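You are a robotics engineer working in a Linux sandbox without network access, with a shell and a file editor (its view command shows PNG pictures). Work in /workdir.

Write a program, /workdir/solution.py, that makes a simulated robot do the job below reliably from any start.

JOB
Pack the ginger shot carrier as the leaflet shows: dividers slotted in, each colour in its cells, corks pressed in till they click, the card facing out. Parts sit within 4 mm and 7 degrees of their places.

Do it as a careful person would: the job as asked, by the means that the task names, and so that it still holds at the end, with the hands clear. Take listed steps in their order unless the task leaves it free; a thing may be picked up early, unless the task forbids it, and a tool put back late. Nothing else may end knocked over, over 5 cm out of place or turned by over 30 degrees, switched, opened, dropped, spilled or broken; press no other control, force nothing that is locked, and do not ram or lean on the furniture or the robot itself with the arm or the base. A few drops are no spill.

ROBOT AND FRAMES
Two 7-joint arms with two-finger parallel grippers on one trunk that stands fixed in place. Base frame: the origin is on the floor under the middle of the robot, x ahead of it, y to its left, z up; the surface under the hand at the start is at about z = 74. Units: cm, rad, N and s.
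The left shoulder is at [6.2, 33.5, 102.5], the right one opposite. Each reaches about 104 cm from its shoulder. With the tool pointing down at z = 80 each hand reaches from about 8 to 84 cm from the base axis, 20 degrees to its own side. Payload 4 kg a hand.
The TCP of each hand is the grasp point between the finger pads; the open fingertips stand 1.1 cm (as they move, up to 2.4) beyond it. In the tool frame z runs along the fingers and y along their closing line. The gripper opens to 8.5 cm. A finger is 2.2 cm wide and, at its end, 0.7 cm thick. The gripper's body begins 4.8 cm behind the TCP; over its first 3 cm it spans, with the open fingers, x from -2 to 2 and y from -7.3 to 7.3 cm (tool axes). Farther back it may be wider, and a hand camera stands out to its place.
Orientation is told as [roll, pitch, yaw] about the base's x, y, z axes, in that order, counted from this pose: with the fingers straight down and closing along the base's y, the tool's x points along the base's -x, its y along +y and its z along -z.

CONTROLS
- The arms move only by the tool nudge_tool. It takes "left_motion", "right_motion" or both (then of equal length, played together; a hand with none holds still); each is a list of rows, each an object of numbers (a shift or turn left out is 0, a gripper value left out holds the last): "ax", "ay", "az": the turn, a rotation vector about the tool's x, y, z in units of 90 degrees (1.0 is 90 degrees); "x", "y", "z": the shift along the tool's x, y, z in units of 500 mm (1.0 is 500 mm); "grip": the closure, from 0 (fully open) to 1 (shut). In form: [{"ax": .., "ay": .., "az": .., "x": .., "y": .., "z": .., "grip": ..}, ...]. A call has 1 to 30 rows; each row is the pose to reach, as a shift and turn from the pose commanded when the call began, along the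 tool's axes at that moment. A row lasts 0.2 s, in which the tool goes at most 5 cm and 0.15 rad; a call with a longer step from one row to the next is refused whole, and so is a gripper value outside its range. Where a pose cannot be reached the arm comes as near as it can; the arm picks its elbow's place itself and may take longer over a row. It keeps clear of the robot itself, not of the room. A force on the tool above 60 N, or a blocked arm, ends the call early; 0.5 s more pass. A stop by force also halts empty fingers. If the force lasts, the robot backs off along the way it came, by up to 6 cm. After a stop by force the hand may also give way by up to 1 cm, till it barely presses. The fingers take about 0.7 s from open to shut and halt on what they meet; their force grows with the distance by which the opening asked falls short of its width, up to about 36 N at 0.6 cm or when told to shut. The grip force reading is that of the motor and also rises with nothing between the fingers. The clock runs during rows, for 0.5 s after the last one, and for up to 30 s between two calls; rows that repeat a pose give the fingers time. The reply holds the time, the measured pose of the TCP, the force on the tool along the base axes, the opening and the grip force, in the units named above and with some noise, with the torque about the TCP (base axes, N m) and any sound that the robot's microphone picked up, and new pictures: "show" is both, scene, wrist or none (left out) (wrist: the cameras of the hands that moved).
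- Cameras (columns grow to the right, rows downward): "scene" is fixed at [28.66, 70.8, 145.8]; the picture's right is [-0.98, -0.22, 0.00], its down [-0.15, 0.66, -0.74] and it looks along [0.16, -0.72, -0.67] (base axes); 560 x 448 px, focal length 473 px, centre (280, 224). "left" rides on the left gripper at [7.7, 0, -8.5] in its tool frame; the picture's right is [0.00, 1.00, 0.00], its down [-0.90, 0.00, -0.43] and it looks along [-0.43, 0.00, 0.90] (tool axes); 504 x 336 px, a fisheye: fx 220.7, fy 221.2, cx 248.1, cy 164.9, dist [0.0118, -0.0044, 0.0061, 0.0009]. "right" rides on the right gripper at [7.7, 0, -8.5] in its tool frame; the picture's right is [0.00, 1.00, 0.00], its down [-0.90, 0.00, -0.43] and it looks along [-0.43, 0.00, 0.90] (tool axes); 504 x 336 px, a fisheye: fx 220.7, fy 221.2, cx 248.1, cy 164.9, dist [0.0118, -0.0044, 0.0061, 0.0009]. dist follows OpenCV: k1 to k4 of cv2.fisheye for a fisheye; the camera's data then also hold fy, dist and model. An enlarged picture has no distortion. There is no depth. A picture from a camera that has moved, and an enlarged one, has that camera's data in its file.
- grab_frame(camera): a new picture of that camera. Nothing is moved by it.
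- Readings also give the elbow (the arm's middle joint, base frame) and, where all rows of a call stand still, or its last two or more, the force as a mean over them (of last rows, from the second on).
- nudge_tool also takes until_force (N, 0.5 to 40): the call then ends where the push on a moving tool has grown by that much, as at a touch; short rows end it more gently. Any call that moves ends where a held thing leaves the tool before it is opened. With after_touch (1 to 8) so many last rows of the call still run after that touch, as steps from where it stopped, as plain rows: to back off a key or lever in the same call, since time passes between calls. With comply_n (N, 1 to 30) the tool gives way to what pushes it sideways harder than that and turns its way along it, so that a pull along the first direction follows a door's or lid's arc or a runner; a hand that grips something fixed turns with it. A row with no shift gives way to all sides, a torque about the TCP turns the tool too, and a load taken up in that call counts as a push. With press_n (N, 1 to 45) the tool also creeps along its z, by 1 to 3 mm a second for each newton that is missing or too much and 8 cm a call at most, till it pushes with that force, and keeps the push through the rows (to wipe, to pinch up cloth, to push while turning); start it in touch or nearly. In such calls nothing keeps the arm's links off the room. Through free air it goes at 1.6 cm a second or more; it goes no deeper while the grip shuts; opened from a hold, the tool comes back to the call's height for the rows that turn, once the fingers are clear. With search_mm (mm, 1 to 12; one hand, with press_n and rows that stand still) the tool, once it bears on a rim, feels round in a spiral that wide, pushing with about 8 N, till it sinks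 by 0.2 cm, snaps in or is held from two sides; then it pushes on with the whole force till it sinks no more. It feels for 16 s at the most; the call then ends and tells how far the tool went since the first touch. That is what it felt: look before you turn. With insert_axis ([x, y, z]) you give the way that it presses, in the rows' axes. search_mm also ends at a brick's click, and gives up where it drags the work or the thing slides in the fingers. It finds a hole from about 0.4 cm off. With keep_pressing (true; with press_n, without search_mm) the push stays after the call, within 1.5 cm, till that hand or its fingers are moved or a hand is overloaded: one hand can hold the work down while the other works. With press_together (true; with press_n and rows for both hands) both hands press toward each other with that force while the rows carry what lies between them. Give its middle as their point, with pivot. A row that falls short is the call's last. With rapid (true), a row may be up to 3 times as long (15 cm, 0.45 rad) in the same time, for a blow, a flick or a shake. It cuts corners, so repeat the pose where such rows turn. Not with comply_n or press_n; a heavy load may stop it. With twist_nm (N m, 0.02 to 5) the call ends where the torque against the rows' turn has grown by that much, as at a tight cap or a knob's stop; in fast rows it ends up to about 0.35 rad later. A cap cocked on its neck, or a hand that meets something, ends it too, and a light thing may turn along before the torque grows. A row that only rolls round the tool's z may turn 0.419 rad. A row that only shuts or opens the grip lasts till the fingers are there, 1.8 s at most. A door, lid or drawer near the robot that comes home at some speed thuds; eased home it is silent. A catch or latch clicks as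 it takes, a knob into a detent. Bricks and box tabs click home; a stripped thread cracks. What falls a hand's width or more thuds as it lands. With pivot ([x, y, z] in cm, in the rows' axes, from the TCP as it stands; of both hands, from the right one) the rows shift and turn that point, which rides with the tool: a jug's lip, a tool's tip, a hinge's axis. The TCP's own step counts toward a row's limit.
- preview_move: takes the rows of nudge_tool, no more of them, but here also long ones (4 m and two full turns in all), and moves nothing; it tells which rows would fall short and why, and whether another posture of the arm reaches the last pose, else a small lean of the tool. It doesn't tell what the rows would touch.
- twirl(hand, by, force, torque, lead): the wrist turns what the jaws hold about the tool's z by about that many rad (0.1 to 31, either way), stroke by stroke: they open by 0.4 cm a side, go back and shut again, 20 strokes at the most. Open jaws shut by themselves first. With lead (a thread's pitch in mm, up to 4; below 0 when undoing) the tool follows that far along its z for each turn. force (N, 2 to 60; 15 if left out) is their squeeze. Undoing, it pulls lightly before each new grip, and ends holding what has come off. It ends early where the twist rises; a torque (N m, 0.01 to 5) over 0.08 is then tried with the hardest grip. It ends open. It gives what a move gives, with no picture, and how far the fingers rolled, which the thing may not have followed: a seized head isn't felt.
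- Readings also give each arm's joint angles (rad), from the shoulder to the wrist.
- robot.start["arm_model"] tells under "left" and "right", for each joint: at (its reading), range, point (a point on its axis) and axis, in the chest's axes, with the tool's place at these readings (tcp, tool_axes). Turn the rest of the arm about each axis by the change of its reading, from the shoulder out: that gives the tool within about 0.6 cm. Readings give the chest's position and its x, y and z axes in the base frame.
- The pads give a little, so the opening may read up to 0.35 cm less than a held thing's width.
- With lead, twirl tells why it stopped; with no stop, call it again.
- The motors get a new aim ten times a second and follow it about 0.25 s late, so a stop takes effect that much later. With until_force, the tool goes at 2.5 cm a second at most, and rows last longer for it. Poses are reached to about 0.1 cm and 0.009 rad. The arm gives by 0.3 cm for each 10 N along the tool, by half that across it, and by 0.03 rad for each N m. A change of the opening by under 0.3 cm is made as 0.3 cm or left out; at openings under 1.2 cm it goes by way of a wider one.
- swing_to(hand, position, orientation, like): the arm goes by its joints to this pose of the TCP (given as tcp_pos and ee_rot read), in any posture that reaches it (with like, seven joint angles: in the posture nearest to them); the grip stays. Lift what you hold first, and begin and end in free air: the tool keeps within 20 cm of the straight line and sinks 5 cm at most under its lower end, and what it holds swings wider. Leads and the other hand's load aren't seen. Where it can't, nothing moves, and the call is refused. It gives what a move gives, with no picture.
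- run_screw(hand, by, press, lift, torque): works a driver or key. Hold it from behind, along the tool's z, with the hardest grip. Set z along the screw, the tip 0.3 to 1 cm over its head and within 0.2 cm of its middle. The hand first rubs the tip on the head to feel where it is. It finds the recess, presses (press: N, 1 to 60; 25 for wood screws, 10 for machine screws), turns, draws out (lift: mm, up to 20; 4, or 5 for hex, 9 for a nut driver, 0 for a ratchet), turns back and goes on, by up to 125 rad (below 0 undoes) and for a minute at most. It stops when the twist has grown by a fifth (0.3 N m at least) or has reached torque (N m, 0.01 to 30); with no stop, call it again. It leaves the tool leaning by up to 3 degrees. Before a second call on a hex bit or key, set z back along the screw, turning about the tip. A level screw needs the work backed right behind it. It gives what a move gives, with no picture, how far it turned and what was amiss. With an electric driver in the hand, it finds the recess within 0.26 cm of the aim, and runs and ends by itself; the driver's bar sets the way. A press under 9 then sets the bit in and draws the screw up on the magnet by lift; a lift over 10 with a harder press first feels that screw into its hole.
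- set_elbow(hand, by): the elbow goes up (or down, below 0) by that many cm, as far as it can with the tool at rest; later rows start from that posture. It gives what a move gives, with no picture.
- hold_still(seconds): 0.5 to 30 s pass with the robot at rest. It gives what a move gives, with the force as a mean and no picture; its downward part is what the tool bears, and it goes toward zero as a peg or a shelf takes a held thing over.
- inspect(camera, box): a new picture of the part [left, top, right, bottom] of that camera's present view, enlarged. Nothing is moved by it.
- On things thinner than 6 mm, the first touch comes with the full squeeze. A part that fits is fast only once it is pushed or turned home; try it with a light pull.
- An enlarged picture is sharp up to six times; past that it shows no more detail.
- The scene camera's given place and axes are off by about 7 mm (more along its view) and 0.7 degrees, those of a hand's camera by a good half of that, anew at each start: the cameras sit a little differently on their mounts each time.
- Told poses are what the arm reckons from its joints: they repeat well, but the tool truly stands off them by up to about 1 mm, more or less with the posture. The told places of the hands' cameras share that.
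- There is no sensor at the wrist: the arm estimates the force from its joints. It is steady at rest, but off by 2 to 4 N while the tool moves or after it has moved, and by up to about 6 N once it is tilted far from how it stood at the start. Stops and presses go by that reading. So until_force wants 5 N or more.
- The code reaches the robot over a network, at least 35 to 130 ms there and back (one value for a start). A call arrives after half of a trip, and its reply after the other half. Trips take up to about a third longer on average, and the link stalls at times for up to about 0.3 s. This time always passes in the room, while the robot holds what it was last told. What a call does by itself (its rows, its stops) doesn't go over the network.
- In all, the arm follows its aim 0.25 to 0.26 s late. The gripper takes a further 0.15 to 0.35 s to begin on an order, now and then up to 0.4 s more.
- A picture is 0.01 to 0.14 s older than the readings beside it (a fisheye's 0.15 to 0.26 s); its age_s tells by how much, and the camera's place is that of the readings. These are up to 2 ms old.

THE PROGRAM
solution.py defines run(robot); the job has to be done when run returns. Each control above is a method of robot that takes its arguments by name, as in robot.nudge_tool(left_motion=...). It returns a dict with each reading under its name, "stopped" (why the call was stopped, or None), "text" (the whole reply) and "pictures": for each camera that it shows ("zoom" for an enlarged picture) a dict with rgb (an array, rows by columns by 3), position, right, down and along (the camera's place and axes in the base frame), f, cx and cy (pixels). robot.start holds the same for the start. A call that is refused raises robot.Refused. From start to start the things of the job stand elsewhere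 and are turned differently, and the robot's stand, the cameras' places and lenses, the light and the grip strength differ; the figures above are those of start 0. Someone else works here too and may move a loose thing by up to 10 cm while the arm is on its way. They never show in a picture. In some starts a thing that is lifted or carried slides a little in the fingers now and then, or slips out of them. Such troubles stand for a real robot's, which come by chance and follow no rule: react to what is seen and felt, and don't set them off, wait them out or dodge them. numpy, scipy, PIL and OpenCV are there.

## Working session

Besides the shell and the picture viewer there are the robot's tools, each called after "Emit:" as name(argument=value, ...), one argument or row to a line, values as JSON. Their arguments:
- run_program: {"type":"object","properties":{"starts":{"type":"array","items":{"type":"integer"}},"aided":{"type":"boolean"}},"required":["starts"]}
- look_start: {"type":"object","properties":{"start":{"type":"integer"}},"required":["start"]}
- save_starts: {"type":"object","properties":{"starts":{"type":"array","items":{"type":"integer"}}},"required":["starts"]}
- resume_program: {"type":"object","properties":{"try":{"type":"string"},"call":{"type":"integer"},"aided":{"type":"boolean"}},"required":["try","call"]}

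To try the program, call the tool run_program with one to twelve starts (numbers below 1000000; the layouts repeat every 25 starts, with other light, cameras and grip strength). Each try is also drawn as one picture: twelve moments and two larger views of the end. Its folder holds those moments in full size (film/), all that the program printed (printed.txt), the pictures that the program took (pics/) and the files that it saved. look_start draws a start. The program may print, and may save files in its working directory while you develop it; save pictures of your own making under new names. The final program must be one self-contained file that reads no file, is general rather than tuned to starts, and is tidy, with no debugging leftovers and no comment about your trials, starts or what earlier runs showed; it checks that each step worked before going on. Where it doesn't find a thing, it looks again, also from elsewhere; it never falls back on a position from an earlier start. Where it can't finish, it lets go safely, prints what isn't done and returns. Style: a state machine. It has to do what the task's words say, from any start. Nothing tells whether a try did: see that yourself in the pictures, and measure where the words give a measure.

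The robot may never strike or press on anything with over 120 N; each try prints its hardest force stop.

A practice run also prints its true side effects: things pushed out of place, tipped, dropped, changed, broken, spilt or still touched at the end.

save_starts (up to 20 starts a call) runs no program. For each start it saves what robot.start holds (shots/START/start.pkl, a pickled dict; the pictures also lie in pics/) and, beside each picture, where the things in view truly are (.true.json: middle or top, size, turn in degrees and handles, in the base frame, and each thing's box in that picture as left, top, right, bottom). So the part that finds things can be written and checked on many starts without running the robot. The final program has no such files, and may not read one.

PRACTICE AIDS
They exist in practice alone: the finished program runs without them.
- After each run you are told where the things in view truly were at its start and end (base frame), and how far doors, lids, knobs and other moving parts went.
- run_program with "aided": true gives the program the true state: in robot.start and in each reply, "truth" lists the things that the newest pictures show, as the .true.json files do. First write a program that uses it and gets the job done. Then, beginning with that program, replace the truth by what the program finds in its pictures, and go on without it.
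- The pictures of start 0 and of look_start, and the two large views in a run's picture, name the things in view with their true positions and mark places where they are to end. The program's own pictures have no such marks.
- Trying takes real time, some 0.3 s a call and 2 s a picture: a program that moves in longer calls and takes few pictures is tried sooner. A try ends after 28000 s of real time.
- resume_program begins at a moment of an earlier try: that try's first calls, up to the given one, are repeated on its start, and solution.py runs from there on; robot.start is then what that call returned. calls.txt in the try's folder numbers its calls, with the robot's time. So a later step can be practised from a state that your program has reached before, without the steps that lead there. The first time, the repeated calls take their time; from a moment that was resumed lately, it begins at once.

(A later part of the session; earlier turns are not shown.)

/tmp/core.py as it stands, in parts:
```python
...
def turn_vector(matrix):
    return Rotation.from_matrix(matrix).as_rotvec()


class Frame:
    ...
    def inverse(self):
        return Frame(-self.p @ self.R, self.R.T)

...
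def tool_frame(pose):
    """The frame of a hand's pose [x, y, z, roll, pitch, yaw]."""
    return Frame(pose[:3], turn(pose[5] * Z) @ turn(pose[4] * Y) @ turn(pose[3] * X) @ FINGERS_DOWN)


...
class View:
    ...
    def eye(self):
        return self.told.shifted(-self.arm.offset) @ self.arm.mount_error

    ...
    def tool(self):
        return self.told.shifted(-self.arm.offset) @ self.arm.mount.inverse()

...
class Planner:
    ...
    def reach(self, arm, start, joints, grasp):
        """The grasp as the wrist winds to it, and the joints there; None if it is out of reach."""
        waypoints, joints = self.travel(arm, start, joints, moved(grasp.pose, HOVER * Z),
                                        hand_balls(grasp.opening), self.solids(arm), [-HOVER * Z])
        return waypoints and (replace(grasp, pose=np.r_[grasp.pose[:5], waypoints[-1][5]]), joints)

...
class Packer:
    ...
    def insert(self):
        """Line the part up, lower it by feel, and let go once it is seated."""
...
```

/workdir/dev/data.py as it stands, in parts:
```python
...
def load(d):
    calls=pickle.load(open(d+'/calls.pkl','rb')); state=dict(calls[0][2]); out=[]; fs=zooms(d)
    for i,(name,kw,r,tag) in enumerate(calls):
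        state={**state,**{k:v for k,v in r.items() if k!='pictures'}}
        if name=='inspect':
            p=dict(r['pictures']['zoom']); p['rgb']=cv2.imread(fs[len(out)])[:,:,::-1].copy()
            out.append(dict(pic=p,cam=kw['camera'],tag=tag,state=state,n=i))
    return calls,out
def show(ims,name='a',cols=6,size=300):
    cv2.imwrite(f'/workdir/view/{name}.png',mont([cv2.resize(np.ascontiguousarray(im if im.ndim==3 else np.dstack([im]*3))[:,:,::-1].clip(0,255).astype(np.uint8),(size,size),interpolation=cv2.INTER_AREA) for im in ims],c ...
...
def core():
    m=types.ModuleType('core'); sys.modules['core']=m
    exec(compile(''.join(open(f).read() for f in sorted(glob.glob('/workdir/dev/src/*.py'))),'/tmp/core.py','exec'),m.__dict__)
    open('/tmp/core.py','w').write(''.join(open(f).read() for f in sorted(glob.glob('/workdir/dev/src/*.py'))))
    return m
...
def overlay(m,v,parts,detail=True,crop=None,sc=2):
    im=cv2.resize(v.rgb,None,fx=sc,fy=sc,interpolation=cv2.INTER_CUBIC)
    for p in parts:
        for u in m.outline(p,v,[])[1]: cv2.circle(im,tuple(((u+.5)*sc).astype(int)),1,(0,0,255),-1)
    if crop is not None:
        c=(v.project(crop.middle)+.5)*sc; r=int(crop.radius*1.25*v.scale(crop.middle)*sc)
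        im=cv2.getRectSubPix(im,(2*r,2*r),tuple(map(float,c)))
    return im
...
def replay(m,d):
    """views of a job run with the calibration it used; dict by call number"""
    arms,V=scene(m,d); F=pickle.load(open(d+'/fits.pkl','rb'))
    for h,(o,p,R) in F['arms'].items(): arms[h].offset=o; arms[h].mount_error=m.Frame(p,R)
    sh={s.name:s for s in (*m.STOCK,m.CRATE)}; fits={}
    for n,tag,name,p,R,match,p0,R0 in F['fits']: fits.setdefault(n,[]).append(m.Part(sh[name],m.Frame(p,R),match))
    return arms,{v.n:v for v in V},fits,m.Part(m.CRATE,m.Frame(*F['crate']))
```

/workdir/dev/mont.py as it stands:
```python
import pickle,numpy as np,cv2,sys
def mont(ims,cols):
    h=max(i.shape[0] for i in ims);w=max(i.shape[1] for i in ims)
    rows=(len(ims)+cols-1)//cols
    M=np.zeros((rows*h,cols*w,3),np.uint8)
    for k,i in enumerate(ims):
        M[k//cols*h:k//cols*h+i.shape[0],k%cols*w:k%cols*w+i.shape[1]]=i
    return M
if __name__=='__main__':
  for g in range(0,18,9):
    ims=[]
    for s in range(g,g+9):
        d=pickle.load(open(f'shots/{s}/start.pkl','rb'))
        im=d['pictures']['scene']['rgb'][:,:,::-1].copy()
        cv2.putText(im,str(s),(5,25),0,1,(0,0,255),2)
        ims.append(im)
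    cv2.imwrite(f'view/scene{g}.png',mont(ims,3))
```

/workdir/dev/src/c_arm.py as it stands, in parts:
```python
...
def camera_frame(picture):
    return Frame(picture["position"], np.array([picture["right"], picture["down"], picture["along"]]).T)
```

Emit:
run_program(
  starts=[12,24,16,20],
  aided=true,
)

```text
start 12: the program ran to its end; ended at 684 s after 477 calls; force stops 0; side effects: none; picture: runs/017_start12/film.png
truly, at the start (base frame, cm): short divider middle [53.0, 29.0, 78.1], turned -90.0 degrees; short divider middle [53.0, 15.0, 78.1], turned -90.0 degrees; handle divider middle [62.0, 22.0, 81.2], turned -90.0 degrees; ginger shot bottle middle [56.2, -27.6, 79.6], turned 6.0 degrees; ginger shot bottle middle [48.9, 20.0, 79.6], turned -156.0 degrees; turmeric shot bottle middle [49.5, -29.9, 79.6], turned -105.0 degrees; turmeric shot bottle middle [30.8, -17.2, 79.6], turned 128.0 degrees; beetroot shot bottle middle [46.0, 26.2, 79.6], turned -15.0 degrees; beetroot shot bottle middle [41.7, -32.1, 79.6], turned 171.0 degrees; label card middle [62.5, -4.0, 77.6], turned -90.0 degrees; cork stopper middle [35.5, -8.1, 76.3], turned -60.0 degrees; cork stopper middle [37.2, -17.0, 76.3], turned -157.0 degrees; cork stopper middle [30.4, -23.6, 76.3], turned 0.0 degrees; cork stopper middle [33.9, -36.8, 76.3], turned 117.0 degrees; cork stopper middle [66.2, -34.6, 76.3], turned 128.0 degrees; cork stopper middle [48.8, -44.0, 76.3], turned -114.0 degrees
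truly, at the end (base frame, cm): short divider middle [48.1, -1.5, 78.7], turned -180.0 degrees; short divider middle [48.1, -6.6, 78.7], turned 0.0 degrees; handle divider middle [48.1, -4.1, 81.8], turned -90.0 degrees; ginger shot bottle middle [45.9, 1.1, 80.2], turned 97.0 degrees; ginger shot bottle middle [50.4, 1.1, 80.2], turned 116.0 degrees; turmeric shot bottle middle [45.8, -4.1, 80.2], turned 74.0 degrees; turmeric shot bottle middle [50.5, -3.8, 80.2], turned -52.0 degrees; beetroot shot bottle middle [45.6, -9.1, 80.2], turned -105.0 degrees; beetroot shot bottle middle [50.2, -9.1, 80.2], turned -9.0 degrees; label card middle [40.6, -4.0, 77.4], turned -90.0 degrees; cork stopper middle [50.4, 1.1, 84.9], turned -129.0 degrees; cork stopper middle [45.9, 1.1, 84.9], turned 25.0 degrees; cork stopper middle [50.5, -3.8, 84.9], turned -180.0 degrees; cork stopper middle [50.2, -9.1, 84.9], turned -63.0 degrees; cork stopper middle [45.8, -4.1, 84.9], turned -52.0 degrees; cork stopper middle [45.6, -9.1, 84.9], turned 66.0 degrees
The carrier is packed.

start 24: the program ran to its end; ended at 917 s after 600 calls; force stops 0; side effects: none; picture: runs/017_start24/film.png
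truly, at the start (base frame, cm): short divider middle [48.0, 24.0, 78.1], turned -90.0 degrees; short divider middle [48.0, 10.0, 78.1], turned -90.0 degrees; handle divider middle [57.0, 17.0, 81.2], turned -90.0 degrees; ginger shot bottle middle [32.1, -10.2, 79.6], turned -159.0 degrees; ginger shot bottle middle [26.7, 15.1, 79.6], turned -46.0 degrees; turmeric shot bottle middle [26.8, -39.5, 79.6], turned 123.0 degrees; turmeric shot bottle middle [35.1, -38.9, 79.6], turned -82.0 degrees; beetroot shot bottle middle [30.2, 1.9, 79.6], turned 46.0 degrees; beetroot shot bottle middle [34.1, -21.3, 79.6], turned -83.0 degrees; label card middle [57.5, -9.0, 77.6], turned -90.0 degrees; cork stopper middle [47.6, -33.6, 76.3], turned 166.0 degrees; cork stopper middle [33.2, -47.7, 76.3], turned -109.0 degrees; cork stopper middle [62.8, -51.3, 75.3], turned -53.0 degrees; cork stopper middle [63.1, -37.8, 75.3], turned 114.0 degrees; cork stopper middle [28.8, -24.8, 76.3], turned 16.0 degrees; cork stopper middle [45.3, -47.9, 76.3], turned 100.0 degrees
truly, at the end (base frame, cm): short divider middle [43.1, -6.1, 78.7], turned -180.0 degrees; short divider middle [43.1, -11.2, 78.7], turned 0.0 degrees; handle divider middle [43.1, -8.7, 81.8], turned -90.0 degrees; ginger shot bottle middle [45.4, -3.3, 80.2], turned 109.0 degrees; ginger shot bottle middle [41.0, -3.6, 80.2], turned -143.0 degrees; turmeric shot bottle middle [40.9, -8.8, 80.2], turned -56.0 degrees; turmeric shot bottle middle [45.6, -8.7, 80.2], turned -173.0 degrees; beetroot shot bottle middle [40.6, -14.2, 80.2], turned -134.0 degrees; beetroot shot bottle middle [45.6, -13.7, 80.2], turned 98.0 degrees; label card middle [36.9, -9.3, 81.1], turned -90.0 degrees; cork stopper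 middle [41.0, -3.6, 85.0], turned -26.0 degrees; cork stopper middle [45.6, -13.7, 85.0], turned 79.0 degrees; cork stopper middle [40.6, -14.2, 85.0], turned 179.0 degrees; cork stopper middle [45.6, -8.7, 84.9], turned -51.0 degrees; cork stopper middle [45.4, -3.3, 84.9], turned -157.0 degrees; cork stopper middle [40.9, -8.7, 85.0], turned -77.0 degrees
The short divider slipped out of the fingers.
Not packed: card

start 16: the program ran to its end; ended at 943 s after 634 calls; force stops 0; side effects: none; picture: runs/017_start16/film.png
truly, at the start (base frame, cm): short divider middle [48.0, 29.0, 78.1], turned -90.0 degrees; short divider middle [48.0, 15.0, 78.1], turned -90.0 degrees; handle divider middle [57.0, 22.0, 81.2], turned -90.0 degrees; ginger shot bottle middle [48.0, -25.9, 79.6], turned 132.0 degrees; ginger shot bottle middle [61.3, 17.5, 79.6], turned -155.0 degrees; turmeric shot bottle middle [34.2, -42.8, 79.6], turned 12.0 degrees; turmeric shot bottle middle [27.7, -23.1, 79.6], turned -141.0 degrees; beetroot shot bottle middle [32.7, 20.1, 79.6], turned -73.0 degrees; beetroot shot bottle middle [44.6, -39.6, 79.6], turned 143.0 degrees; label card middle [57.5, -4.0, 77.6], turned -90.0 degrees; cork stopper middle [39.4, 11.5, 76.3], turned 40.0 degrees; cork stopper middle [33.8, -3.3, 76.3], turned 12.0 degrees; cork stopper middle [26.8, -16.1, 76.3], turned -57.0 degrees; cork stopper middle [35.5, -19.5, 76.3], turned 110.0 degrees; cork stopper middle [39.9, -27.4, 76.3], turned -106.0 degrees; cork stopper middle [67.9, -35.0, 75.3], turned 68.0 degrees
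truly, at the end (base frame, cm): short divider middle [43.1, -1.2, 78.7], turned -180.0 degrees; short divider middle [43.1, -6.3, 78.7], turned 0.0 degrees; handle divider middle [43.1, -3.8, 81.8], turned -90.0 degrees; ginger shot bottle middle [45.4, 1.3, 80.2], turned 37.0 degrees; ginger shot bottle middle [40.8, 1.4, 80.2], turned 115.0 degrees; turmeric shot bottle middle [40.8, -3.8, 80.2], turned -170.0 degrees; turmeric shot bottle middle [45.5, -3.8, 80.2], turned 130.0 degrees; beetroot shot bottle middle [45.3, -8.6, 80.2], turned 18.0 degrees; beetroot shot bottle middle [40.9, -8.8, 80.2], turned -128.0 degrees; label card middle [36.3, -3.2, 77.6], turned -84.0 degrees; cork stopper middle [40.8, 1.4, 84.9], turned -51.0 degrees; cork stopper middle [45.4, 1.3, 84.9], turned -168.0 degrees; cork stopper middle [40.8, -3.8, 84.9], turned 128.0 degrees; cork stopper middle [45.5, -3.8, 84.9], turned 24.0 degrees; cork stopper middle [45.3, -8.6, 84.9], turned 77.0 degrees; cork stopper middle [40.9, -8.8, 84.9], turned -169.0 degrees
The short divider slipped out of the fingers.
The cork slipped out of the fingers.
The carrier is packed.

start 20: the program ran to its end; ended at 328 s after 261 calls; force stops 0; side effects: none; picture: runs/017_start20/film.png
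truly, at the start (base frame, cm): short divider middle [48.0, 34.0, 78.1], turned -90.0 degrees; short divider middle [48.0, 20.0, 78.1], turned -90.0 degrees; handle divider middle [57.0, 27.0, 81.2], turned -90.0 degrees; ginger shot bottle middle [31.5, 4.4, 79.6], turned 24.0 degrees; ginger shot bottle middle [29.0, 22.1, 79.6], turned 124.0 degrees; turmeric shot bottle middle [38.0, -24.4, 79.6], turned -97.0 degrees; turmeric shot bottle middle [25.9, -24.6, 79.6], turned 105.0 degrees; beetroot shot bottle middle [52.1, 40.0, 79.6], turned 111.0 degrees; beetroot shot bottle middle [68.4, -32.6, 75.9], turned 92.0 degrees; label card middle [57.5, 1.0, 77.6], turned -90.0 degrees; cork stopper middle [51.8, -22.3, 76.3], turned -103.0 degrees; cork stopper middle [46.2, -19.3, 76.3], turned 175.0 degrees; cork stopper middle [33.3, -13.5, 76.3], turned -4.0 degrees; cork stopper middle [44.9, -33.2, 76.3], turned 13.0 degrees; cork stopper middle [35.2, -31.4, 76.3], turned 64.0 degrees; cork stopper middle [54.1, -41.3, 75.3], turned 7.0 degrees
truly, at the end (base frame, cm): short divider middle [43.2, 3.4, 81.4], turned 179.0 degrees; short divider middle [42.9, -1.7, 78.7], turned 0.0 degrees; handle divider middle [57.0, 27.0, 81.2], turned -90.0 degrees; ginger shot bottle middle [31.5, 4.4, 79.6], turned 24.0 degrees; ginger shot bottle middle [29.0, 22.1, 79.6], turned 124.0 degrees; turmeric shot bottle middle [38.0, -24.4, 79.6], turned -97.0 degrees; turmeric shot bottle middle [25.9, -24.6, 79.6], turned 105.0 degrees; beetroot shot bottle middle [52.1, 40.0, 79.6], turned 111.0 degrees; beetroot shot bottle middle [68.4, -32.6, 75.9], turned 92.0 degrees; label card middle [57.5, 1.0, 77.6], turned -90.0 degrees; cork stopper middle [51.8,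 -22.3, 76.3], turned -103.0 degrees; cork stopper middle [46.2, -19.3, 76.3], turned 175.0 degrees; cork stopper middle [33.3, -13.5, 76.3], turned -4.0 degrees; cork stopper middle [44.9, -33.2, 76.3], turned 13.0 degrees; cork stopper middle [35.2, -31.4, 76.3], turned 64.0 degrees; cork stopper middle [54.1, -41.3, 75.3], turned 7.0 degrees
Not packed: short divider, handle divider, ginger bottle, ginger bottle, turmeric bottle, turmeric bottle, beetroot bottle, beetroot bottle, cork, cork, cork, cork, cork, cork, card
```

```bash
cd /workdir; L(){ cut -c1-${W:-160} runs/$1/log.txt | sed "s/stopped in row.*/STOP/; s/hand out of reach.*/OOR/" | grep -v "^  #.*STOP"; }; for s in 12 24 16 20; do echo "--- $s"; W=420 L 017_start$s | grep -E "find_crate|study|survey" | head -12; done; L 017_start20 | sed -n '/choose->GRASP.*\[1\]/,$p' | head -50
```

```text
--- 12
== find_crate->SURVEY #38 t65 cpu1.4 [47.93 -4.06 74.87] 0.0010 m0.74 off[0.01 0.14 0.03]
== survey->STUDY #69 t89 cpu1.8 
== study->STUDY #76 t105 cpu5.9 [ 30.74 -17.26  78.38]
== study->CHOOSE #76 t105 cpu0.0 sh(53,15|0.63) sh(53,29|0.65) ha(62,22|0.59) ca(62,-4|0.58) tu(49,-30|0.52) gi(49,20|0.53) gi(56,-28|0.62) be(46,26|0.58) be(42,-32|0.53) co(35,-8|0.76) co(30,-24|0.89) co(37,-17|0.83) co(66,-35|0.83) co(34,-37|0.88) co(49,-44|0.87) tu(31,-17|0.49)
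--- 24
== find_crate->SURVEY #38 t69 cpu1.4 [43.04 -8.9  74.88] 0.0001 m0.79 off[-0.03 -0.05  0.  ]
== survey->STUDY #69 t94 cpu1.8 
== study->STUDY #76 t121 cpu24.4 [ 32.23 -10.14  78.47]
== study->STUDY #83 t153 cpu17.0 [26.78 15.11 78.43]
== study->STUDY #90 t181 cpu15.5 [ 35.18 -38.81  78.37]
== study->STUDY #96 t201 cpu12.9 [30.3   1.95 78.46]
== study->STUDY #100 t214 cpu4.3 [ 28.88 -24.73  77.02]
== study->CHOOSE #100 t214 cpu0.0 sh(48,10|0.52) sh(48,24|0.56) ha(57,17|0.58) ca(58,-9|0.56) tu(27,-39|0.49) co(48,-33|0.81) co(45,-48|0.81) co(33,-48|0.82) co(63,-38|0.74) co(63,-51|0.78) be(34,-21|0.50) gi(32,-10|0.45) gi(27,15|0.40) tu(35,-39|0.43) be(30,2|0.45) co(29,-25|0.77)
== study->CHOOSE #177 t313 cpu0.0 ha(57,17|0.50) ca(58,-9|0.56) tu(27,-39|0.49) co(48,-33|0.81) co(45,-48|0.81) co(33,-48|0.82) co(63,-38|0.74) co(63,-51|0.78) be(34,-21|0.50) gi(32,-10|0.45) gi(27,15|0.47) tu(35,-39|0.43) be(30,2|0.45) co(29,-25|0.77) sh(48,24|0.61)
--- 16
== find_crate->SURVEY #38 t61 cpu1.4 [42.99 -3.93 74.97] -0.0000 m0.86 off[-0.01 -0.13 -0.06]
== survey->STUDY #69 t87 cpu1.7 
== study->STUDY #78 t107 cpu8.0 [ 67.89 -34.96  74.6 ]
== study->CHOOSE #78 t107 cpu0.0 sh(48,15|0.57) sh(48,29|0.63) ha(57,22|0.66) ca(58,-4|0.70) tu(34,-43|0.54) tu(28,-23|0.53) gi(48,-26|0.61) gi(61,18|0.68) be(33,20|0.54) be(45,-40|0.63) co(34,-3|0.83) co(35,-19|0.86) co(39,12|0.88) co(40,-27|0.90) co(27,-16|0.86) co(68,-35|0.80 T180)
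== study->CHOOSE #114 t157 cpu0.0 ha(57,22|0.67) ca(58,-4|0.70) tu(34,-43|0.54) tu(28,-23|0.53) gi(48,-26|0.61) gi(61,18|0.68) be(33,20|0.49) be(45,-40|0.63) co(34,-3|0.83) co(35,-19|0.86) co(39,12|0.88) co(40,-27|0.90) co(27,-16|0.86) co(68,-35|0.80 T180) sh(48,29|0.72)
== study->STUDY #434 t661 cpu3.3 [ 42.   -54.51  74.51]
== study->CHOOSE #434 t661 cpu0.0 ca(58,-4|0.70) co(42,-54|0.84 T180)
--- 20
== find_crate->SURVEY #37 t53 cpu1.5 [43.    0.88 74.93] 0.0014 m0.82 off[ 0.12  0.05 -0.17]
== survey->STUDY #68 t77 cpu1.6 
== study->STUDY #75 t93 cpu8.8 [ 37.98 -24.52  78.42]
== study->STUDY #83 t106 cpu3.8 [ 65.99 -32.98  75.88]
== study->CHOOSE #83 t106 cpu0.0 sh(48,20|0.58) sh(48,34|0.68) ha(57,27|0.66) ca(58,1|0.65) gi(32,4|0.52) tu(26,-25|0.53) gi(29,22|0.56) be(52,40|0.66) co(33,-14|0.77) co(52,-22|0.88) co(46,-19|0.92) co(35,-32|0.90) co(45,-33|0.88) co(54,-41|0.79) tu(38,-25|0.47) be(68,-33|0.40 T93)
== choose->GRASP #123 t158 cpu0.0 [1] left shor[47.95 33.83 78.03] T0.0 m0.68 grasp[47.95 33.83 81.37  0.    0.    4.71] o2.1 packs=True goal[42.99  3.43 75.53]
   fit#125 shor[47.98 33.92 78.03] T0.0 m0.78 |err[-0.02 -0.08 -0.07] T0 d[ 0.03  0.09 -0.  ] rot[ 0.01 -0.02  0.76]
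   fit#127 shor[48.01 33.91 78.03] T0.0 m0.75 |err[ 0.01 -0.09 -0.07] T0 d[ 0.02 -0.01  0.  ] rot[-0.01 -0.02  0.77]
   grip#129 0.00 -> 0.48 f33.1
== grasp->CARRY #129 t168 cpu0.1 
== carry->INSERT #131 t174 cpu0.0 
   fit#132 shor[43.11  3.33 84.68] T0.8 m0.81 |err[ 0.01 -0.17 -0.02] T0 d[0.14 0.1  0.05] rot[-0.07 -1.17  0.58]
   fit#132 crat[42.98  0.74 77.75] T0.0 m0.88 d[-0.02 -0.14  0.01] rot[-0.   0.  -0.4]
   fit#145 shor[42.97  3.14 84.06] T0.6 m0.79 |err[-0.03 -0.06 -0.04] T1 d[-0.01  0.    0.03] rot[ 0.14 -0.48  0.06]
   fit#145 crat[42.99  0.78 77.75] T0.0 m0.81 d[-0.   -0.09  0.01] rot[-0.    0.   -0.37]
   fit#158 shor[42.9   3.14 84.12] T0.0 m0.78 |err[-0.1  -0.16  0.02] T1 d[ 0.01 -0.   -0.01] rot[0.01 0.3  0.02]
   fit#158 crat[42.96  0.77 77.75] T0.0 m0.81 d[-0.04 -0.11  0.01] rot[-0.    0.   -0.34]
   move#162 e[-0.05 -0.03  0.96  0.    0.5   0.1 ] F[ 1.   0.2 -1.2] M[0.06 0.05 0.06] o0.48 STOP
   fit#164 shor[42.88  3.13 84.52] T0.0 m0.80 |err[-0.02 -0.07 -0.08] T1 d[-0.01  0.   -0.02] rot[ 0.11 -0.65  0.07]
   fit#164 crat[42.98  0.78 77.73] T0.0 m0.88 d[-0.02 -0.09  0.  ] rot[-0.    0.   -0.47]
   fit#167 shor[42.96  3.15 84.09] T0.0 m0.78 |err[-0.04 -0.15 -0.01] T1 d[ 0.02 -0.    0.01] rot[0.01 0.77 0.06]
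   fit#167 crat[42.99  0.77 77.74] T0.0 m0.81 d[-0.01 -0.1   0.01] rot[-0.    0.   -0.34]
   move#169 e[-0.01 -0.02  0.99  0.    0.7   0.  ] F[-0.4  1.   0.3] M[-0.1  -0.14 -0.07] o0.48 STOP
   fit#171 shor[42.95  3.14 84.58] T1.0 m0.84 |err[-0.05 -0.16 -0.12] T2 d[ 0.02  0.   -0.07] rot[-0.05  1.91 -0.07]
   fit#171 crat[42.97  0.75 77.74] T0.0 m0.87 d[-0.03 -0.12  0.01] rot[-0.   0.  -0.4]
   fit#179 shor[42.88  3.11 83.63] T0.0 m0.82 |err[-0.02 -0.09 -0.07] T0 d[-0.03 -0.01 -0.54] rot[ 0.08 -2.19 -0.01]
   fit#179 crat[42.98  0.76 77.74] T0.0 m0.81 d[-0.02 -0.12  0.  ] rot[-0.    0.   -0.42]
   fit#192 shor[42.9   3.11 84.09] T0.0 m0.79 |err[-0.   -0.09 -0.01] T1 d[-0.01  0.    0.03] rot[-0.06 -0.49 -0.04]
   fit#192 crat[43.    0.77 77.74] T0.0 m0.81 d[-0.   -0.11  0.01] rot[-0.   0.  -0.4]
   move#197 e[-0.03  0.02  1.05  0.    0.    0.  ] F[-0.4  2.5  0.9] M[-0.28 -0.1   0.  ] o0.48 STOP
   fit#199 shor[42.92  3.08 84.5 ] T0.0 m0.79 |err[-0.08 -0.12 -0.  ] T1 d[-0.01  0.01 -0.01] rot[ 0.02 -0.21 -0.08]
   fit#199 crat[42.98  0.74 77.74] T0.0 m0.85 d[-0.02 -0.13  0.01] rot[-0.    0.   -0.46]
   fit#202 shor[42.94  3.09 84.12] T0.0 m0.79 |err[-0.06 -0.11  0.02] T1 d[0.01 0.   0.01] rot[ 0.01  0.05 -0.01]
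   fit#202 crat[42.98  0.75 77.75] T0.0 m0.84 d[-0.01 -0.13  0.01] rot[-0.    0.   -0.39]
   move#204 e[-0.06 -0.05  1.04  0.    0.    0.  ] F[-1.   1.6 -0.5] M[-0.34 -0.15  0.18] o0.48 STOP
   fit#206 shor[42.99  3.04 84.54] T0.0 m0.79 |err[-0.01 -0.16 -0.06] T1 d[-0.    0.   -0.01] rot[ 0.12 -0.04  0.04]
   fit#206 crat[42.98  0.73 77.74] T0.0 m0.85 d[-0.02 -0.15  0.  ] rot[-0.    0.   -0.43]
   fit#219 shor[42.88  3.08 84.04] T0.0 m0.78 |err[-0.02 -0.12 -0.06] T1 d[ 0.   -0.    0.01] rot[-0.12 -0.02 -0.02]
   fit#219 crat[42.94  0.76 77.75] T0.0 m0.76 d[-0.06 -0.12  0.01] rot[-0.    0.   -0.28]
   fit#232 shor[42.89  3.09 83.99] T0.0 m0.79 |err[-0.11 -0.11 -0.01] T1 d[ 0.  0. -0.] rot[-0.03  0.1  -0.01]
   fit#232 crat[42.98  0.76 77.74] T0.0 m0.77 d[-0.02 -0.12  0.  ] rot[-0.    0.   -0.43]
   move#234 e[-0.05 -0.02  1.08  0.    0.    0.  ] F[-0.7  1.4  0.8] M[-0.16 -0.1   0.13] o0.48 STOP
   fit#236 shor[42.87  3.14 84.44] T0.0 m0.79 |err[-0.03 -0.16 -0.06] T1 d[-0.    0.   -0.01] rot[ 0.01 -0.08 -0.02]
   fit#236 crat[43.    0.74 77.75] T0.0 m0.85 d[ 0.   -0.14  0.01] rot[-0.    0.   -0.45]
   fit#249 shor[43.02  3.09 84.11] T0.0 m0.78 |err[-0.08 -0.11  0.01] T1 d[ 0.   -0.01  0.02] rot[ 0.02 -0.11  0.13]
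   fit#249 crat[43.    0.75 77.74] T0.0 m0.78 d[-0.   -0.13  0.01] rot[-0.    0.   -0.39]
   fit#254 shor[43.01  3.12 84.07] T0.0 m0.78 |err[ 0.01 -0.08 -0.03] T1 d[ 0.    0.   -0.02] rot[-0.02  0.12 -0.08]
   fit#254 crat[42.99  0.75 77.74] T0.0 m0.81 d[-0.   -0.13  0.01] rot[-0.    0.   -0.44]
   move#256 e[-0.04 -0.03  1.06  0.    0.    0.  ] F[0.4 0.2 1.7] M[ 0.01 -0.01  0.09] o0.48 STOP
== insert->FINISH #257 t318 cpu1.9 
   grip#258 1.40 -> 1.4 f0.0
== finish->DONE #261 t328 cpu0.0 
```

View /workdir/runs/017_start16/film.png

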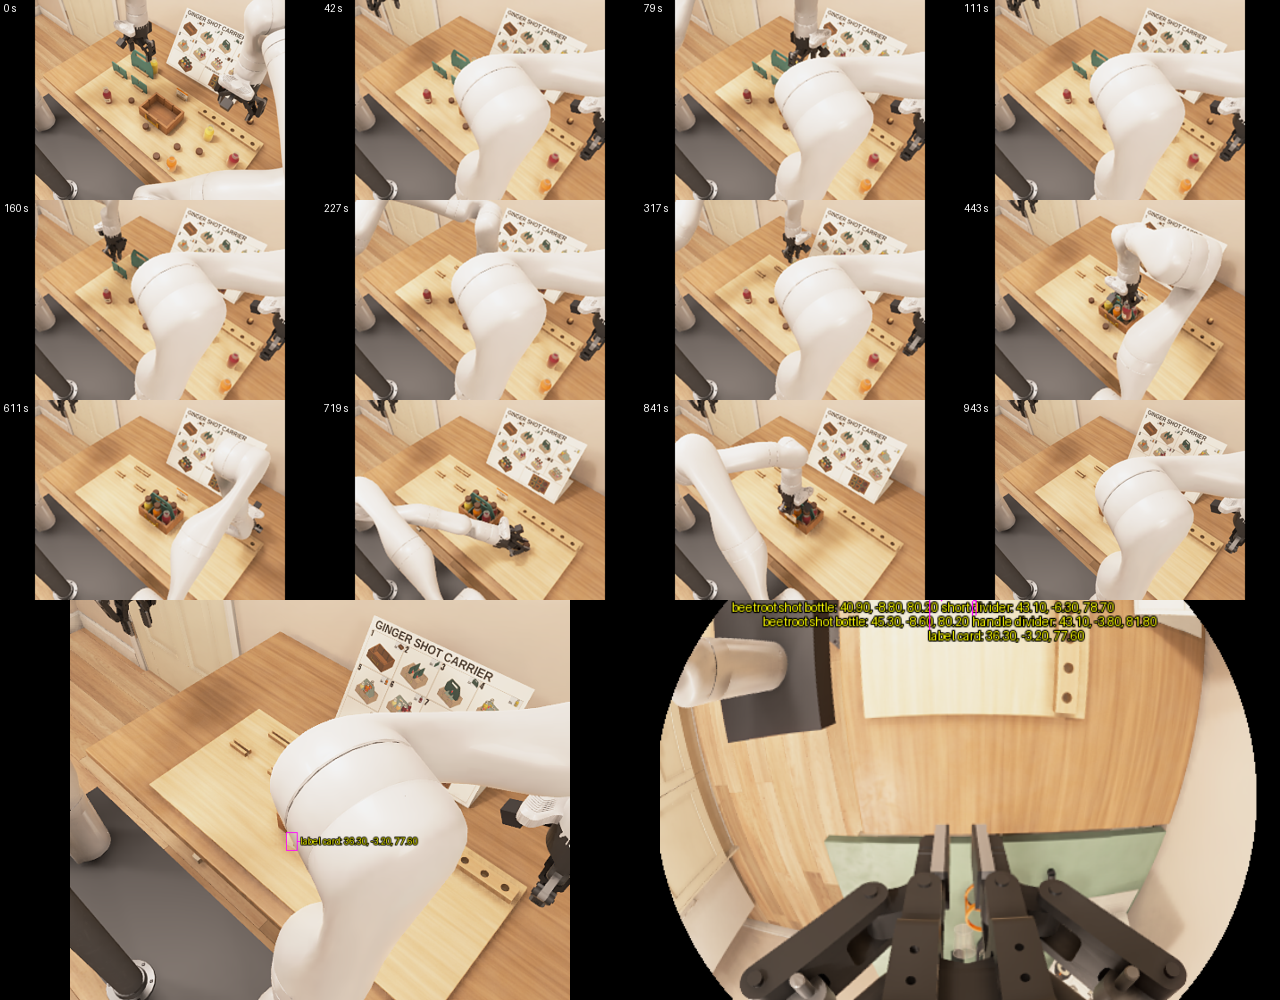

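```bash
cd /workdir; cat > /tmp/d.py <<'EOF'
import sys; sys.path.insert(0,'dev')
from data import *
m=core()
for d in ('runs/017_start20','runs/017_start12'):
    calls=pickle.load(open(d+'/calls.pkl','rb')); st=dict(calls[0][2]); k=0
    for h in('left','right'):
        mo=m.tool_frame(np.r_[st[h+'_tcp_pos'],st[h+'_ee_rot']]).inverse()@m.camera_frame(st['pictures'][h]); print('start',h,mo.p,m.turn_vector(mo.R))
    for i,(name,kw,r,tag) in enumerate(calls):
        st.update({k:v for k,v in r.items() if k!='pictures'})
        if name=='inspect' and tag=='insert' and i<260:
            k+=1
            if k%6!=1: continue
            h=kw['camera']; p=np.r_[st[h+'_tcp_pos'],st[h+'_ee_rot']]; mo=m.tool_frame(p).inverse()@m.camera_frame(r['pictures']['zoom'])
            print(i,h,p,mo.p,m.turn_vector(mo.R))
EOF
python3 /tmp/d.py
```

```text
start left [ 7.73 -0.1  -8.48] [-0.348 -0.351  1.542]
start right [ 7.643  0.03  -8.455] [-0.348 -0.349  1.543]
93 left [43.    -1.66  87.98   0.002 -0.003  3.133] [ 7.646  0.101 -8.463] [-0.349 -0.348  1.543]
114 left [42.97  -1.8   87.45  -0.012  0.028  3.142] [ 7.65   0.101 -8.471] [-0.349 -0.348  1.544]
145 left [42.94   3.28  87.32   0.014 -0.005  3.136] [ 7.657  0.066 -8.488] [-0.349 -0.348  1.543]
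167 left [42.98   3.27  87.38   0.007 -0.026  3.131] [ 7.662  0.046 -8.482] [-0.35  -0.346  1.543]
192 left [42.95   3.24  87.97   0.007 -0.023  3.133] [ 7.658  0.062 -8.468] [-0.35  -0.348  1.543]
206 left [43.06   3.19  88.44   0.007 -0.024  3.133] [ 7.64   0.092 -8.455] [-0.35  -0.347  1.543]
236 left [42.95   3.27  88.34   0.005 -0.029  3.138] [ 7.668  0.064 -8.456] [-0.352 -0.347  1.543]
start left [ 7.646 -0.053 -8.487] [-0.348 -0.347  1.544]
start right [ 7.683  0.015 -8.415] [-0.349 -0.346  1.543]
87 left [48.    -6.61  88.02   0.007  0.003 -3.138] [ 7.686  0.047 -8.487] [-0.348 -0.35   1.543]
115 left [47.92  -1.54  87.93   0.003  0.007 -3.136] [ 7.699  0.058 -8.476] [-0.349 -0.35   1.543]
145 left [47.95  -2.72  95.36  -0.002 -0.003 -1.571] [ 7.595  0.001 -8.483] [-0.348 -0.348  1.542]
176 left [50.43   1.05  92.63   0.     0.    -3.137] [ 7.71   0.085 -8.48 ] [-0.348 -0.351  1.541]
228 right [45.34  -3.91  92.69  -0.004  0.003 -0.005] [ 7.695 -0.012 -8.417] [-0.35  -0.347  1.543]
```

```bash
cd /workdir; cat > /tmp/d.py <<'EOF'
import sys; sys.path.insert(0,'dev')
from data import *
m=core()
for d in ('runs/017_start20','runs/017_start24'):
    calls=pickle.load(open(d+'/calls.pkl','rb')); st=dict(calls[0][2]); D={'left':[],'right':[]}
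    for i,(name,kw,r,tag) in enumerate(calls):
        st.update({k:v for k,v in r.items() if k!='pictures'})
        if name=='inspect':
            h=kw['camera']; p=np.r_[st[h+'_tcp_pos'],st[h+'_ee_rot']]; D[h].append((m.tool_frame(p),m.camera_frame(r['pictures']['zoom']),st['clock'],tag))
    print(r.keys() if 0 else '',calls[93][2]['pictures'] if d[-1]=='0' else '')
    for h,L in D.items():
        A=np.vstack([np.c_[t.R,np.eye(3)] for t,c,*_ in L]); b=np.concatenate([c.p-t.p for t,c,*_ in L]); x=np.linalg.lstsq(A,b,rcond=None)[0]; res=(b-A@x).reshape(-1,3)
        rot=np.array([m.turn_vector(t.R.T@c.R) for t,c,*_ in L])
        print(h,len(L),'mount',x[:3],'base',x[3:],'res',res.std(0),'rot sd',rot.std(0)*1000)
        dl=np.array([c.p-t(x[:3]) for t,c,*_ in L]); k=max(1,len(L)//14)
        print('   t ',np.array([l[2] for l in L])[::k].round()); print('   dx',(dl[::k,0]*100).round()); print('   dy',(dl[::k,1]*100).round()); print('   dz',(dl[::k,2]*100).round())
EOF
python3 /tmp/d.py
```

```text
 {'zoom': {'position': array([50.67, -1.81, 96.42]), 'right': array([-0.009, -1.   ,  0.003]), 'down': array([-0.901,  0.009,  0.433]), 'along': array([-0.433,  0.002, -0.902]), 'f': 1118.0, 'cx': 198.3, 'cy': 584.4, 'age_s': 0.242}}
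left 66 mount [ 7.681 -0.005 -8.463] base [-0.03  -0.083  0.008] res [0.019 0.016 0.016] rot sd [1.321 0.835 0.63 ]
   t  [ 11.  21.  32.  71.  75. 117. 128. 149. 162. 191. 214. 218. 245. 253. 274. 294. 315.]
   dx [-5. -4. -2. -2. -2. -5. -2. -3. -2. -2. -1. -6. -2. -3. -2. -1. -0.]
   dy [ -5.  -7.  -9.  -9. -11.  -8.  -8. -11.  -8.  -7.  -6. -11.  -7. -10.  -6.  -7.  -8.]
   dz [ 3.  2.  2. -1.  0. -0.  1.  1.  2.  3. -0.  2.  1.  4. -1. -1.  2.]
right 23 mount [ 7.678 -0.005 -8.471] base [ 0.003  0.013 -0.05 ] res [0.016 0.011 0.021] rot sd [1.1   1.09  0.681]
   t  [ 38.  41.  43.  45.  48.  51.  53.  57.  57.  59.  59.  61.  61.  63.  63.  65.  65.  89.  91.  93. 100. 104. 106.]
   dx [ 1. -3. -1.  2.  0.  1.  2. -1. -1. -1. -1.  2.  2. -0. -1. -1. -0.  2.  0.  1.  4.  1.  2.]
   dy [ 4.  2.  1.  2.  2.  2.  3.  2.  1.  1.  0.  1.  1.  0.  1.  2.  3.  1. -1.  1.  2. -0. -0.]
   dz [-7. -6. -6. -4. -4. -5. -7. -6. -6.  1.  1. -4. -4. -6. -6. -6. -6. -7. -6. -5. -5. -5. -6.]
 
left 75 mount [ 7.686  0.002 -8.469] base [0.05  0.053 0.009] res [0.017 0.017 0.023] rot sd [1.044 1.021 0.685]
   t  [ 22.  35.  86.  92. 150. 236. 251. 263. 287. 308. 327. 332. 349. 374. 427.]
   dx [6. 4. 8. 2. 3. 8. 5. 7. 4. 6. 3. 2. 7. 6. 6.]
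   dy [8. 5. 8. 6. 4. 5. 6. 3. 6. 3. 3. 6. 4. 7. 4.]
   dz [ 1.  0.  2. -1.  2.  5.  2. -1.  2. -0.  4.  0.  5. -3.  2.]
right 125 mount [ 7.684  0.001 -8.444] base [-0.006 -0.007 -0.016] res [0.014 0.015 0.015] rot sd [1.069 0.862 0.681]
   t  [ 54.  73.  81. 199. 416. 495. 532. 573. 621. 659. 717. 759. 782. 814. 848. 897.]
   dx [-0.  1.  1.  4. -2. -3. -2.  0. -2. -2. -3.  1. -0. -1. -1. -2.]
   dy [-4.  1. -2. -2. -0.  1.  2. -0.  1. -0. -2.  0. -2. -0. -1.  1.]
   dz [-0.  2. -3. -1. -1. -1. -2. -2. -2. -2. -3. -2. -1. -1. -1. -2.]
```

```bash
cd /workdir; cat > dev/L.sh <<'EOF'
#!/bin/bash
cut -c1-${W:-150} /workdir/runs/$1/log.txt | sed "s/stopped in row.*force on the tool.*/STOP/; s/hand out of reach.*/OOR/" | grep -v "^  #.*STOP"
EOF
chmod +x dev/L.sh; for s in 12 16; do dev/L.sh 017_start$s | sed -n '/choose->GRASP.*\[15\]/,$p' | head -24; done; dev/L.sh 017_start12 | sed -n '/choose->GRASP.*\[9\]/,/choose->GRASP.*\[11\]/p'
```

```text
== choose->GRASP #374 t560 cpu0.1 [15] right card[62.38 -4.05 77.47] T0.0 m0.58 grasp[62.37 -4.05 81.6   0.    0.   -4.71] o1.8 packs=True goal[41.98 
   fit#378 card[62.55 -4.05 77.47] T0.0 m0.88 |err[ 0.05 -0.05 -0.13] T0 d[0.17 0.   0.  ] rot[ 0.   -0.    0.05]
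   fit#380 card[62.43 -4.06 77.47] T0.0 m0.87 |err[-0.07 -0.06 -0.13] T0 d[-0.12 -0.02 -0.  ] rot[-0.01  0.01 -0.15]
   grip#382 0.00 -> 0.21 f36.4
== grasp->CARRY #382 t576 cpu0.2 
== carry->INSERT #384 t581 cpu0.0 
   fit#385 card[42.14 -4.11 83.11] T0.6 m0.71 |err[ 0.14 -0.11 -0.19] T0 d[ 0.14 -0.   -0.08] rot[-0.19 -0.7  -0.15]
   fit#385 crat[48.01 -4.11 77.67] T0.0 m0.75 d[ 0.08 -0.05 -0.01] rot[ 0.    0.   -0.36]
   fit#390 card[42.09 -4.   82.39] T1.3 m0.69 |err[ 0.09  0.   -0.51] T1 d[-0.    0.07 -0.34] rot[-2.39 -0.09 -0.01]
   fit#390 crat[47.96 -4.12 77.67] T0.0 m0.76 d[ 0.03 -0.06 -0.  ] rot[0.   0.   0.08]
   fit#394 card[42.03 -4.13 82.78] T0.0 m0.78 |err[ 0.13 -0.03 -0.42] T2 d[ 0.02 -0.03  0.11] rot[-0.15  0.46  0.4 ]
   fit#394 crat[47.94 -4.12 77.67] T0.0 m0.73 d[ 0.01 -0.06 -0.  ] rot[0.   0.   0.07]
   move#399 e[-0.02 -0.04  0.58  0.    0.2   0.  ] F[-0.5  0.3  2.2] M[-0.08 -0.02 -0.23] o0.21 STOP
   fit#401 card[42.02 -4.21 83.29] T0.0 m0.68 |err[ 0.12 -0.21 -0.31] T1 d[-0.   -0.18  0.11] rot[0.58 0.55 0.24]
   fit#401 crat[47.99 -4.11 77.67] T0.0 m0.76 d[ 0.06 -0.05 -0.01] rot[ 0.   0.  -0.2]
   fit#412 card[42.08 -4.05 82.53] T0.0 m0.67 |err[ 0.08 -0.15 -0.37] T1 d[-0.02  0.03 -0.1 ] rot[ 0.78 -0.37 -0.14]
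   fit#412 crat[47.99 -4.09 77.67] T0.0 m0.78 d[ 0.06 -0.04 -0.01] rot[ 0.    0.   -0.25]
   move#414 e[0.   0.   0.61 0.2  0.2  0.  ] F[-0.4 -0.1  0.9] M[-0.16  0.03 -0.12] o0.21 STOP
   fit#416 card[42.12 -4.02 82.99] T0.0 m0.75 |err[ 0.12 -0.12 -0.41] T1 d[ 0.    0.06 -0.03] rot[-0.46 -0.35 -0.23]
   fit#416 crat[48.   -4.11 77.66] T0.0 m0.77 d[ 0.07 -0.05 -0.01] rot[ 0.   -0.   -0.32]
   fit#420 card[42.09 -4.03 82.65] T0.0 m0.68 |err[ 0.09 -0.03 -0.45] T1 d[ 0.01  0.03 -0.  ] rot[-0.35 -0.01  0.16]
   fit#420 crat[47.98 -4.11 77.67] T0.0 m0.79 d[ 0.05 -0.05 -0.01] rot[ 0.    0.   -0.34]
   fit#426 card[42.09 -3.99 82.32] T0.0 m0.72 |err[ 0.09  0.01 -0.68] T1 d[-0.    0.07 -0.26] rot[0.67 0.26 0.23]
   fit#426 crat[48.   -4.09 77.67] T0.0 m0.78 d[ 0.07 -0.03 -0.  ] rot[ 0.    0.   -0.31]
== choose->GRASP #483 t748 cpu0.1 [15] right card[57.5  -3.93 77.57] T0.0 m0.70 grasp[57.5  -3.93 81.7   0.    0.   -4.71] o1.8 packs=True goal[37.04 
   fit#486 card[57.47 -3.87 77.57] T0.0 m0.78 |err[-0.03  0.13 -0.03] T0 d[-0.04  0.06 -0.  ] rot[-0.01 -0.01 -0.15]
   fit#488 card[57.51 -3.89 77.57] T0.0 m0.79 |err[ 0.01  0.11 -0.03] T0 d[ 0.04 -0.02 -0.  ] rot[-0.01  0.01 -0.07]
   grip#490 0.00 -> 0.21 f24.4
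== grasp->CARRY #490 t759 cpu0.1 
== carry->INSERT #492 t765 cpu0.0 
   fit#493 card[37.2  -4.   83.05] T3.3 m0.75 |err[ 0.2  -0.   -0.25] T1 d[ 0.19 -0.08 -0.24] rot[-5.33  0.52  0.14]
   fit#493 crat[43.03 -4.01 77.77] T0.0 m0.74 d[ 0.04 -0.08 -0.  ] rot[0.   0.   0.21]
   fit#506 card[37.17 -3.95 82.6 ] T1.2 m0.75 |err[ 0.27  0.05 -0.5 ] T2 d[ 0.04  0.06 -0.21] rot[-1.23  0.16 -0.06]
   fit#506 crat[43.05 -4.01 77.77] T0.0 m0.57 d[ 0.06 -0.08 -0.  ] rot[0.   0.   0.27]
   fit#519 card[37.13 -4.15 83.06] T0.5 m0.73 |err[ 0.23 -0.05 -0.24] T4 d[ 0.05 -0.1   0.3 ] rot[ 1.88 -0.3  -0.37]
   fit#519 crat[43.04 -4.   77.77] T0.0 m0.56 d[ 0.05 -0.07 -0.  ] rot[-0.    0.    0.33]
   move#527 e[ 0.03 -0.05  0.78  0.    0.    0.  ] F[-0.9  1.   1.1] M[-0.22 -0.23  0.14] o0.21 STOP
   fit#529 card[37.09 -4.24 83.47] T0.0 m0.60 |err[ 0.29 -0.34 -0.03] T3 d[ 0.06 -0.28  0.21] rot[-0.67 -0.5   0.1 ]
   fit#529 crat[43.01 -4.   77.77] T0.0 m0.60 d[ 0.02 -0.07 -0.  ] rot[0.   0.   0.72]
   fit#542 card[36.97 -4.03 82.71] T0.0 m0.39 |err[ 0.27 -0.33 -0.09] T3 d[-0.06 -0.04 -0.04] rot[ 0.02  0.59 -0.11]
   fit#542 crat[43.   -4.   77.77] T0.0 m0.61 d[ 0.01 -0.07 -0.  ] rot[0.   0.   0.78]
   fit#546 card[36.98 -4.03 82.68] T0.0 m0.42 |err[ 0.28 -0.23 -0.02] T3 d[-0.06  0.05 -0.06] rot[ 1.31  0.59 -0.13]
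   fit#546 crat[43.01 -4.   77.77] T0.0 m0.59 d[ 0.02 -0.08 -0.  ] rot[0.   0.   0.88]
   move#548 e[0.01 0.01 1.05 0.   0.   0.  ] F[-1.   0.6  0.5] M[-0.18 -0.28  0.26] o0.21 STOP
   fit#550 card[37.1 -4.2 83.4] T0.0 m0.57 |err[ 0.4 -0.4  0.2] T3 d[ 0.09 -0.15  0.17] rot[ 0.54 -0.61 -0.23]
   fit#550 crat[43.01 -3.97 77.77] T0.0 m0.60 d[ 0.02 -0.05 -0.  ] rot[0.   0.   0.91]
   fit#560 card[36.96 -4.01 82.63] T0.0 m0.44 |err[ 0.36 -0.41  0.23] T3 d[-0.09  0.    0.05] rot[ 0.68 -0.26 -0.08]
   fit#560 crat[43.05 -4.   77.77] T0.0 m0.63 d[ 0.06 -0.08 -0.  ] rot[0.   0.   0.09]
== choose->GRASP #270 t400 cpu0.1 [9] right cork[35.4  -8.16 76.2 ] T0.0 m0.76 grasp[35.4  -8.16 78.54  0.    0.   -1.83] o4.4 packs=True goal[50.48  
   fit#273 cork[35.46 -8.17 76.2 ] T0.0 m0.76 |err[-0.04 -0.07 -0.1 ] T0 d[ 0.06 -0.   -0.  ] rot[-0.    0.    0.31]
   fit#275 cork[35.45 -8.19 76.2 ] T0.0 m0.82 |err[-0.05 -0.09 -0.1 ] T0 d[-0.01 -0.03 -0.  ] rot[-0.01  0.   -0.52]
   grip#277 0.00 -> 2.75 f42.8
== grasp->CARRY #277 t413 cpu0.1 
== carry->INSERT #279 t419 cpu0.0 
   fit#280 cork[50.42  1.01 88.04] T0.0 m0.70 |err[-0.08 -0.19 -0.16] T1 d[-0.02 -0.07 -0.  ] rot[0.01 1.05 0.  ]
   fit#280 ging[50.23  0.8  80.08] T0.0 m0.46 |err[-0.07 -0.1  -0.12] T0 d[-0.31 -0.18  0.  ] rot[-0.02 -0.   -0.  ]
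   fit#282 cork[50.21  0.91 87.62] T0.0 m0.72 |err[-0.09 -0.09 -0.08] T1 d[0.02 0.   0.04] rot[-0.01  0.49  0.  ]
   fit#282 ging[50.22  0.83 80.08] T0.0 m0.42 |err[-0.08 -0.07 -0.12] T0 d[-0.32 -0.15  0.  ] rot[-0. -0. -0.]
   move#283 e[-0.01  0.01  0.01  0.    0.    0.  ] F[-1.6  0.1  1.5] M[-0.18 -0.27 -0.02] o2.75 None
  #284 t424.1 ['heard: snap']
   press#284 z86.60 F[-4.6 -3.9 23. ] o2.72
   grip#285 3.70 -> 3.69 f0.0
== insert->CHECK #286 t427 cpu0.1 
   fit#287 cork[50.32  0.97 84.86] T0.8 m0.82 |err[ 0.02 -0.13 -0.04] T0 d[-0.23  0.04  0.08] rot[ 0.18  1.41 -0.05]
== check->CHOOSE #287 t427 cpu0.0 
== choose->GRASP #287 t427 cpu0.1 [10] right cork[ 37.12 -17.04  76.17] T0.0 m0.83 grasp[ 37.12 -17.04  78.51   0.     0.    -3.14] o4.4 packs=True go
   fit#290 cork[ 37.17 -17.11  76.17] T0.0 m0.78 |err[-0.03 -0.11 -0.13] T0 d[ 0.05 -0.08 -0.  ] rot[ 0.    0.01 -3.06]
   fit#292 cork[ 37.16 -17.12  76.17] T0.0 m0.80 |err[-0.04 -0.12 -0.13] T0 d[-0.01 -0.   -0.  ] rot[ 0.    0.01 -2.59]
   grip#294 0.00 -> 2.75 f42.6
== grasp->CARRY #294 t437 cpu0.1 
== carry->INSERT #297 t446 cpu0.1 
   fit#298 cork[45.28  1.06 88.05] T0.6 m0.70 |err[-0.12 -0.14 -0.05] T0 d[-0.06  0.05  0.08] rot[ 0.05 -1.42  0.01]
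   fit#298 ging[45.73  0.93 80.08] T0.0 m0.37 |err[-0.07 -0.07 -0.12] T0 d[0.27 0.05 0.  ] rot[-0.  0. -0.]
   fit#300 cork[45.77  0.89 87.47] T0.0 m0.74 |err[-0.13 -0.11 -0.03] T1 d[-0.01  0.    0.01] rot[0.04 0.01 0.01]
   fit#300 ging[45.74  0.91 80.08] T0.0 m0.39 |err[-0.06 -0.09 -0.12] T0 d[0.28 0.03 0.  ] rot[ 0.01 -0.   -0.  ]
   move#301 e[-0.02 -0.02 -0.05 -0.2   0.2   0.  ] F[ 0.1 -0.6  1.7] M[ 0.13  0.02 -0.07] o2.75 None
  #302 t450.5 ['heard: snap']
   press#302 z86.60 F[-3.1 -4.8 23.5] o2.72
   grip#303 3.70 -> 3.69 f0.0
== insert->CHECK #304 t454 cpu0.1 
   fit#305 cork[45.78  1.01 84.87] T0.7 m0.76 |err[-0.12 -0.09 -0.03] T0 d[-0.09 -0.04  0.1 ] rot[-0.23 -1.18 -0.09]
== check->CHOOSE #305 t454 cpu0.0 
== choose->GRASP #305 t454 cpu0.1 [11] right cork[ 30.33 -23.64  76.19] T0.0 m0.89 grasp[ 30.33 -23.64  78.53   0.     0.     0.  ] o4.4 packs=True go
```

```bash
cd /workdir; cat > dev/ov.py <<'EOF'
# ov.py run n1 n2 ... -> view/a.png with the fits drawn in (suffix r: raw)
from data import *
m=core(); ims=[]
for a in sys.argv[1:]:
    if '_' in a: arms,V,fits,crate=replay(m,'runs/'+a); continue
    n=int(a.rstrip('r')); ims.append(overlay(m,V[n],[] if a[-1]=='r' else fits.get(n,fits.get(n-1,[crate]))))
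show(ims,'a',min(3,len(ims)) if len(ims)<7 else 4,480 if len(ims)>6 else 600 if len(ims)>2 else 800)
EOF
python3 dev/ov.py 017_start12 380 394 395 017_start16 506 507 542r
```

```text
(no output)
```

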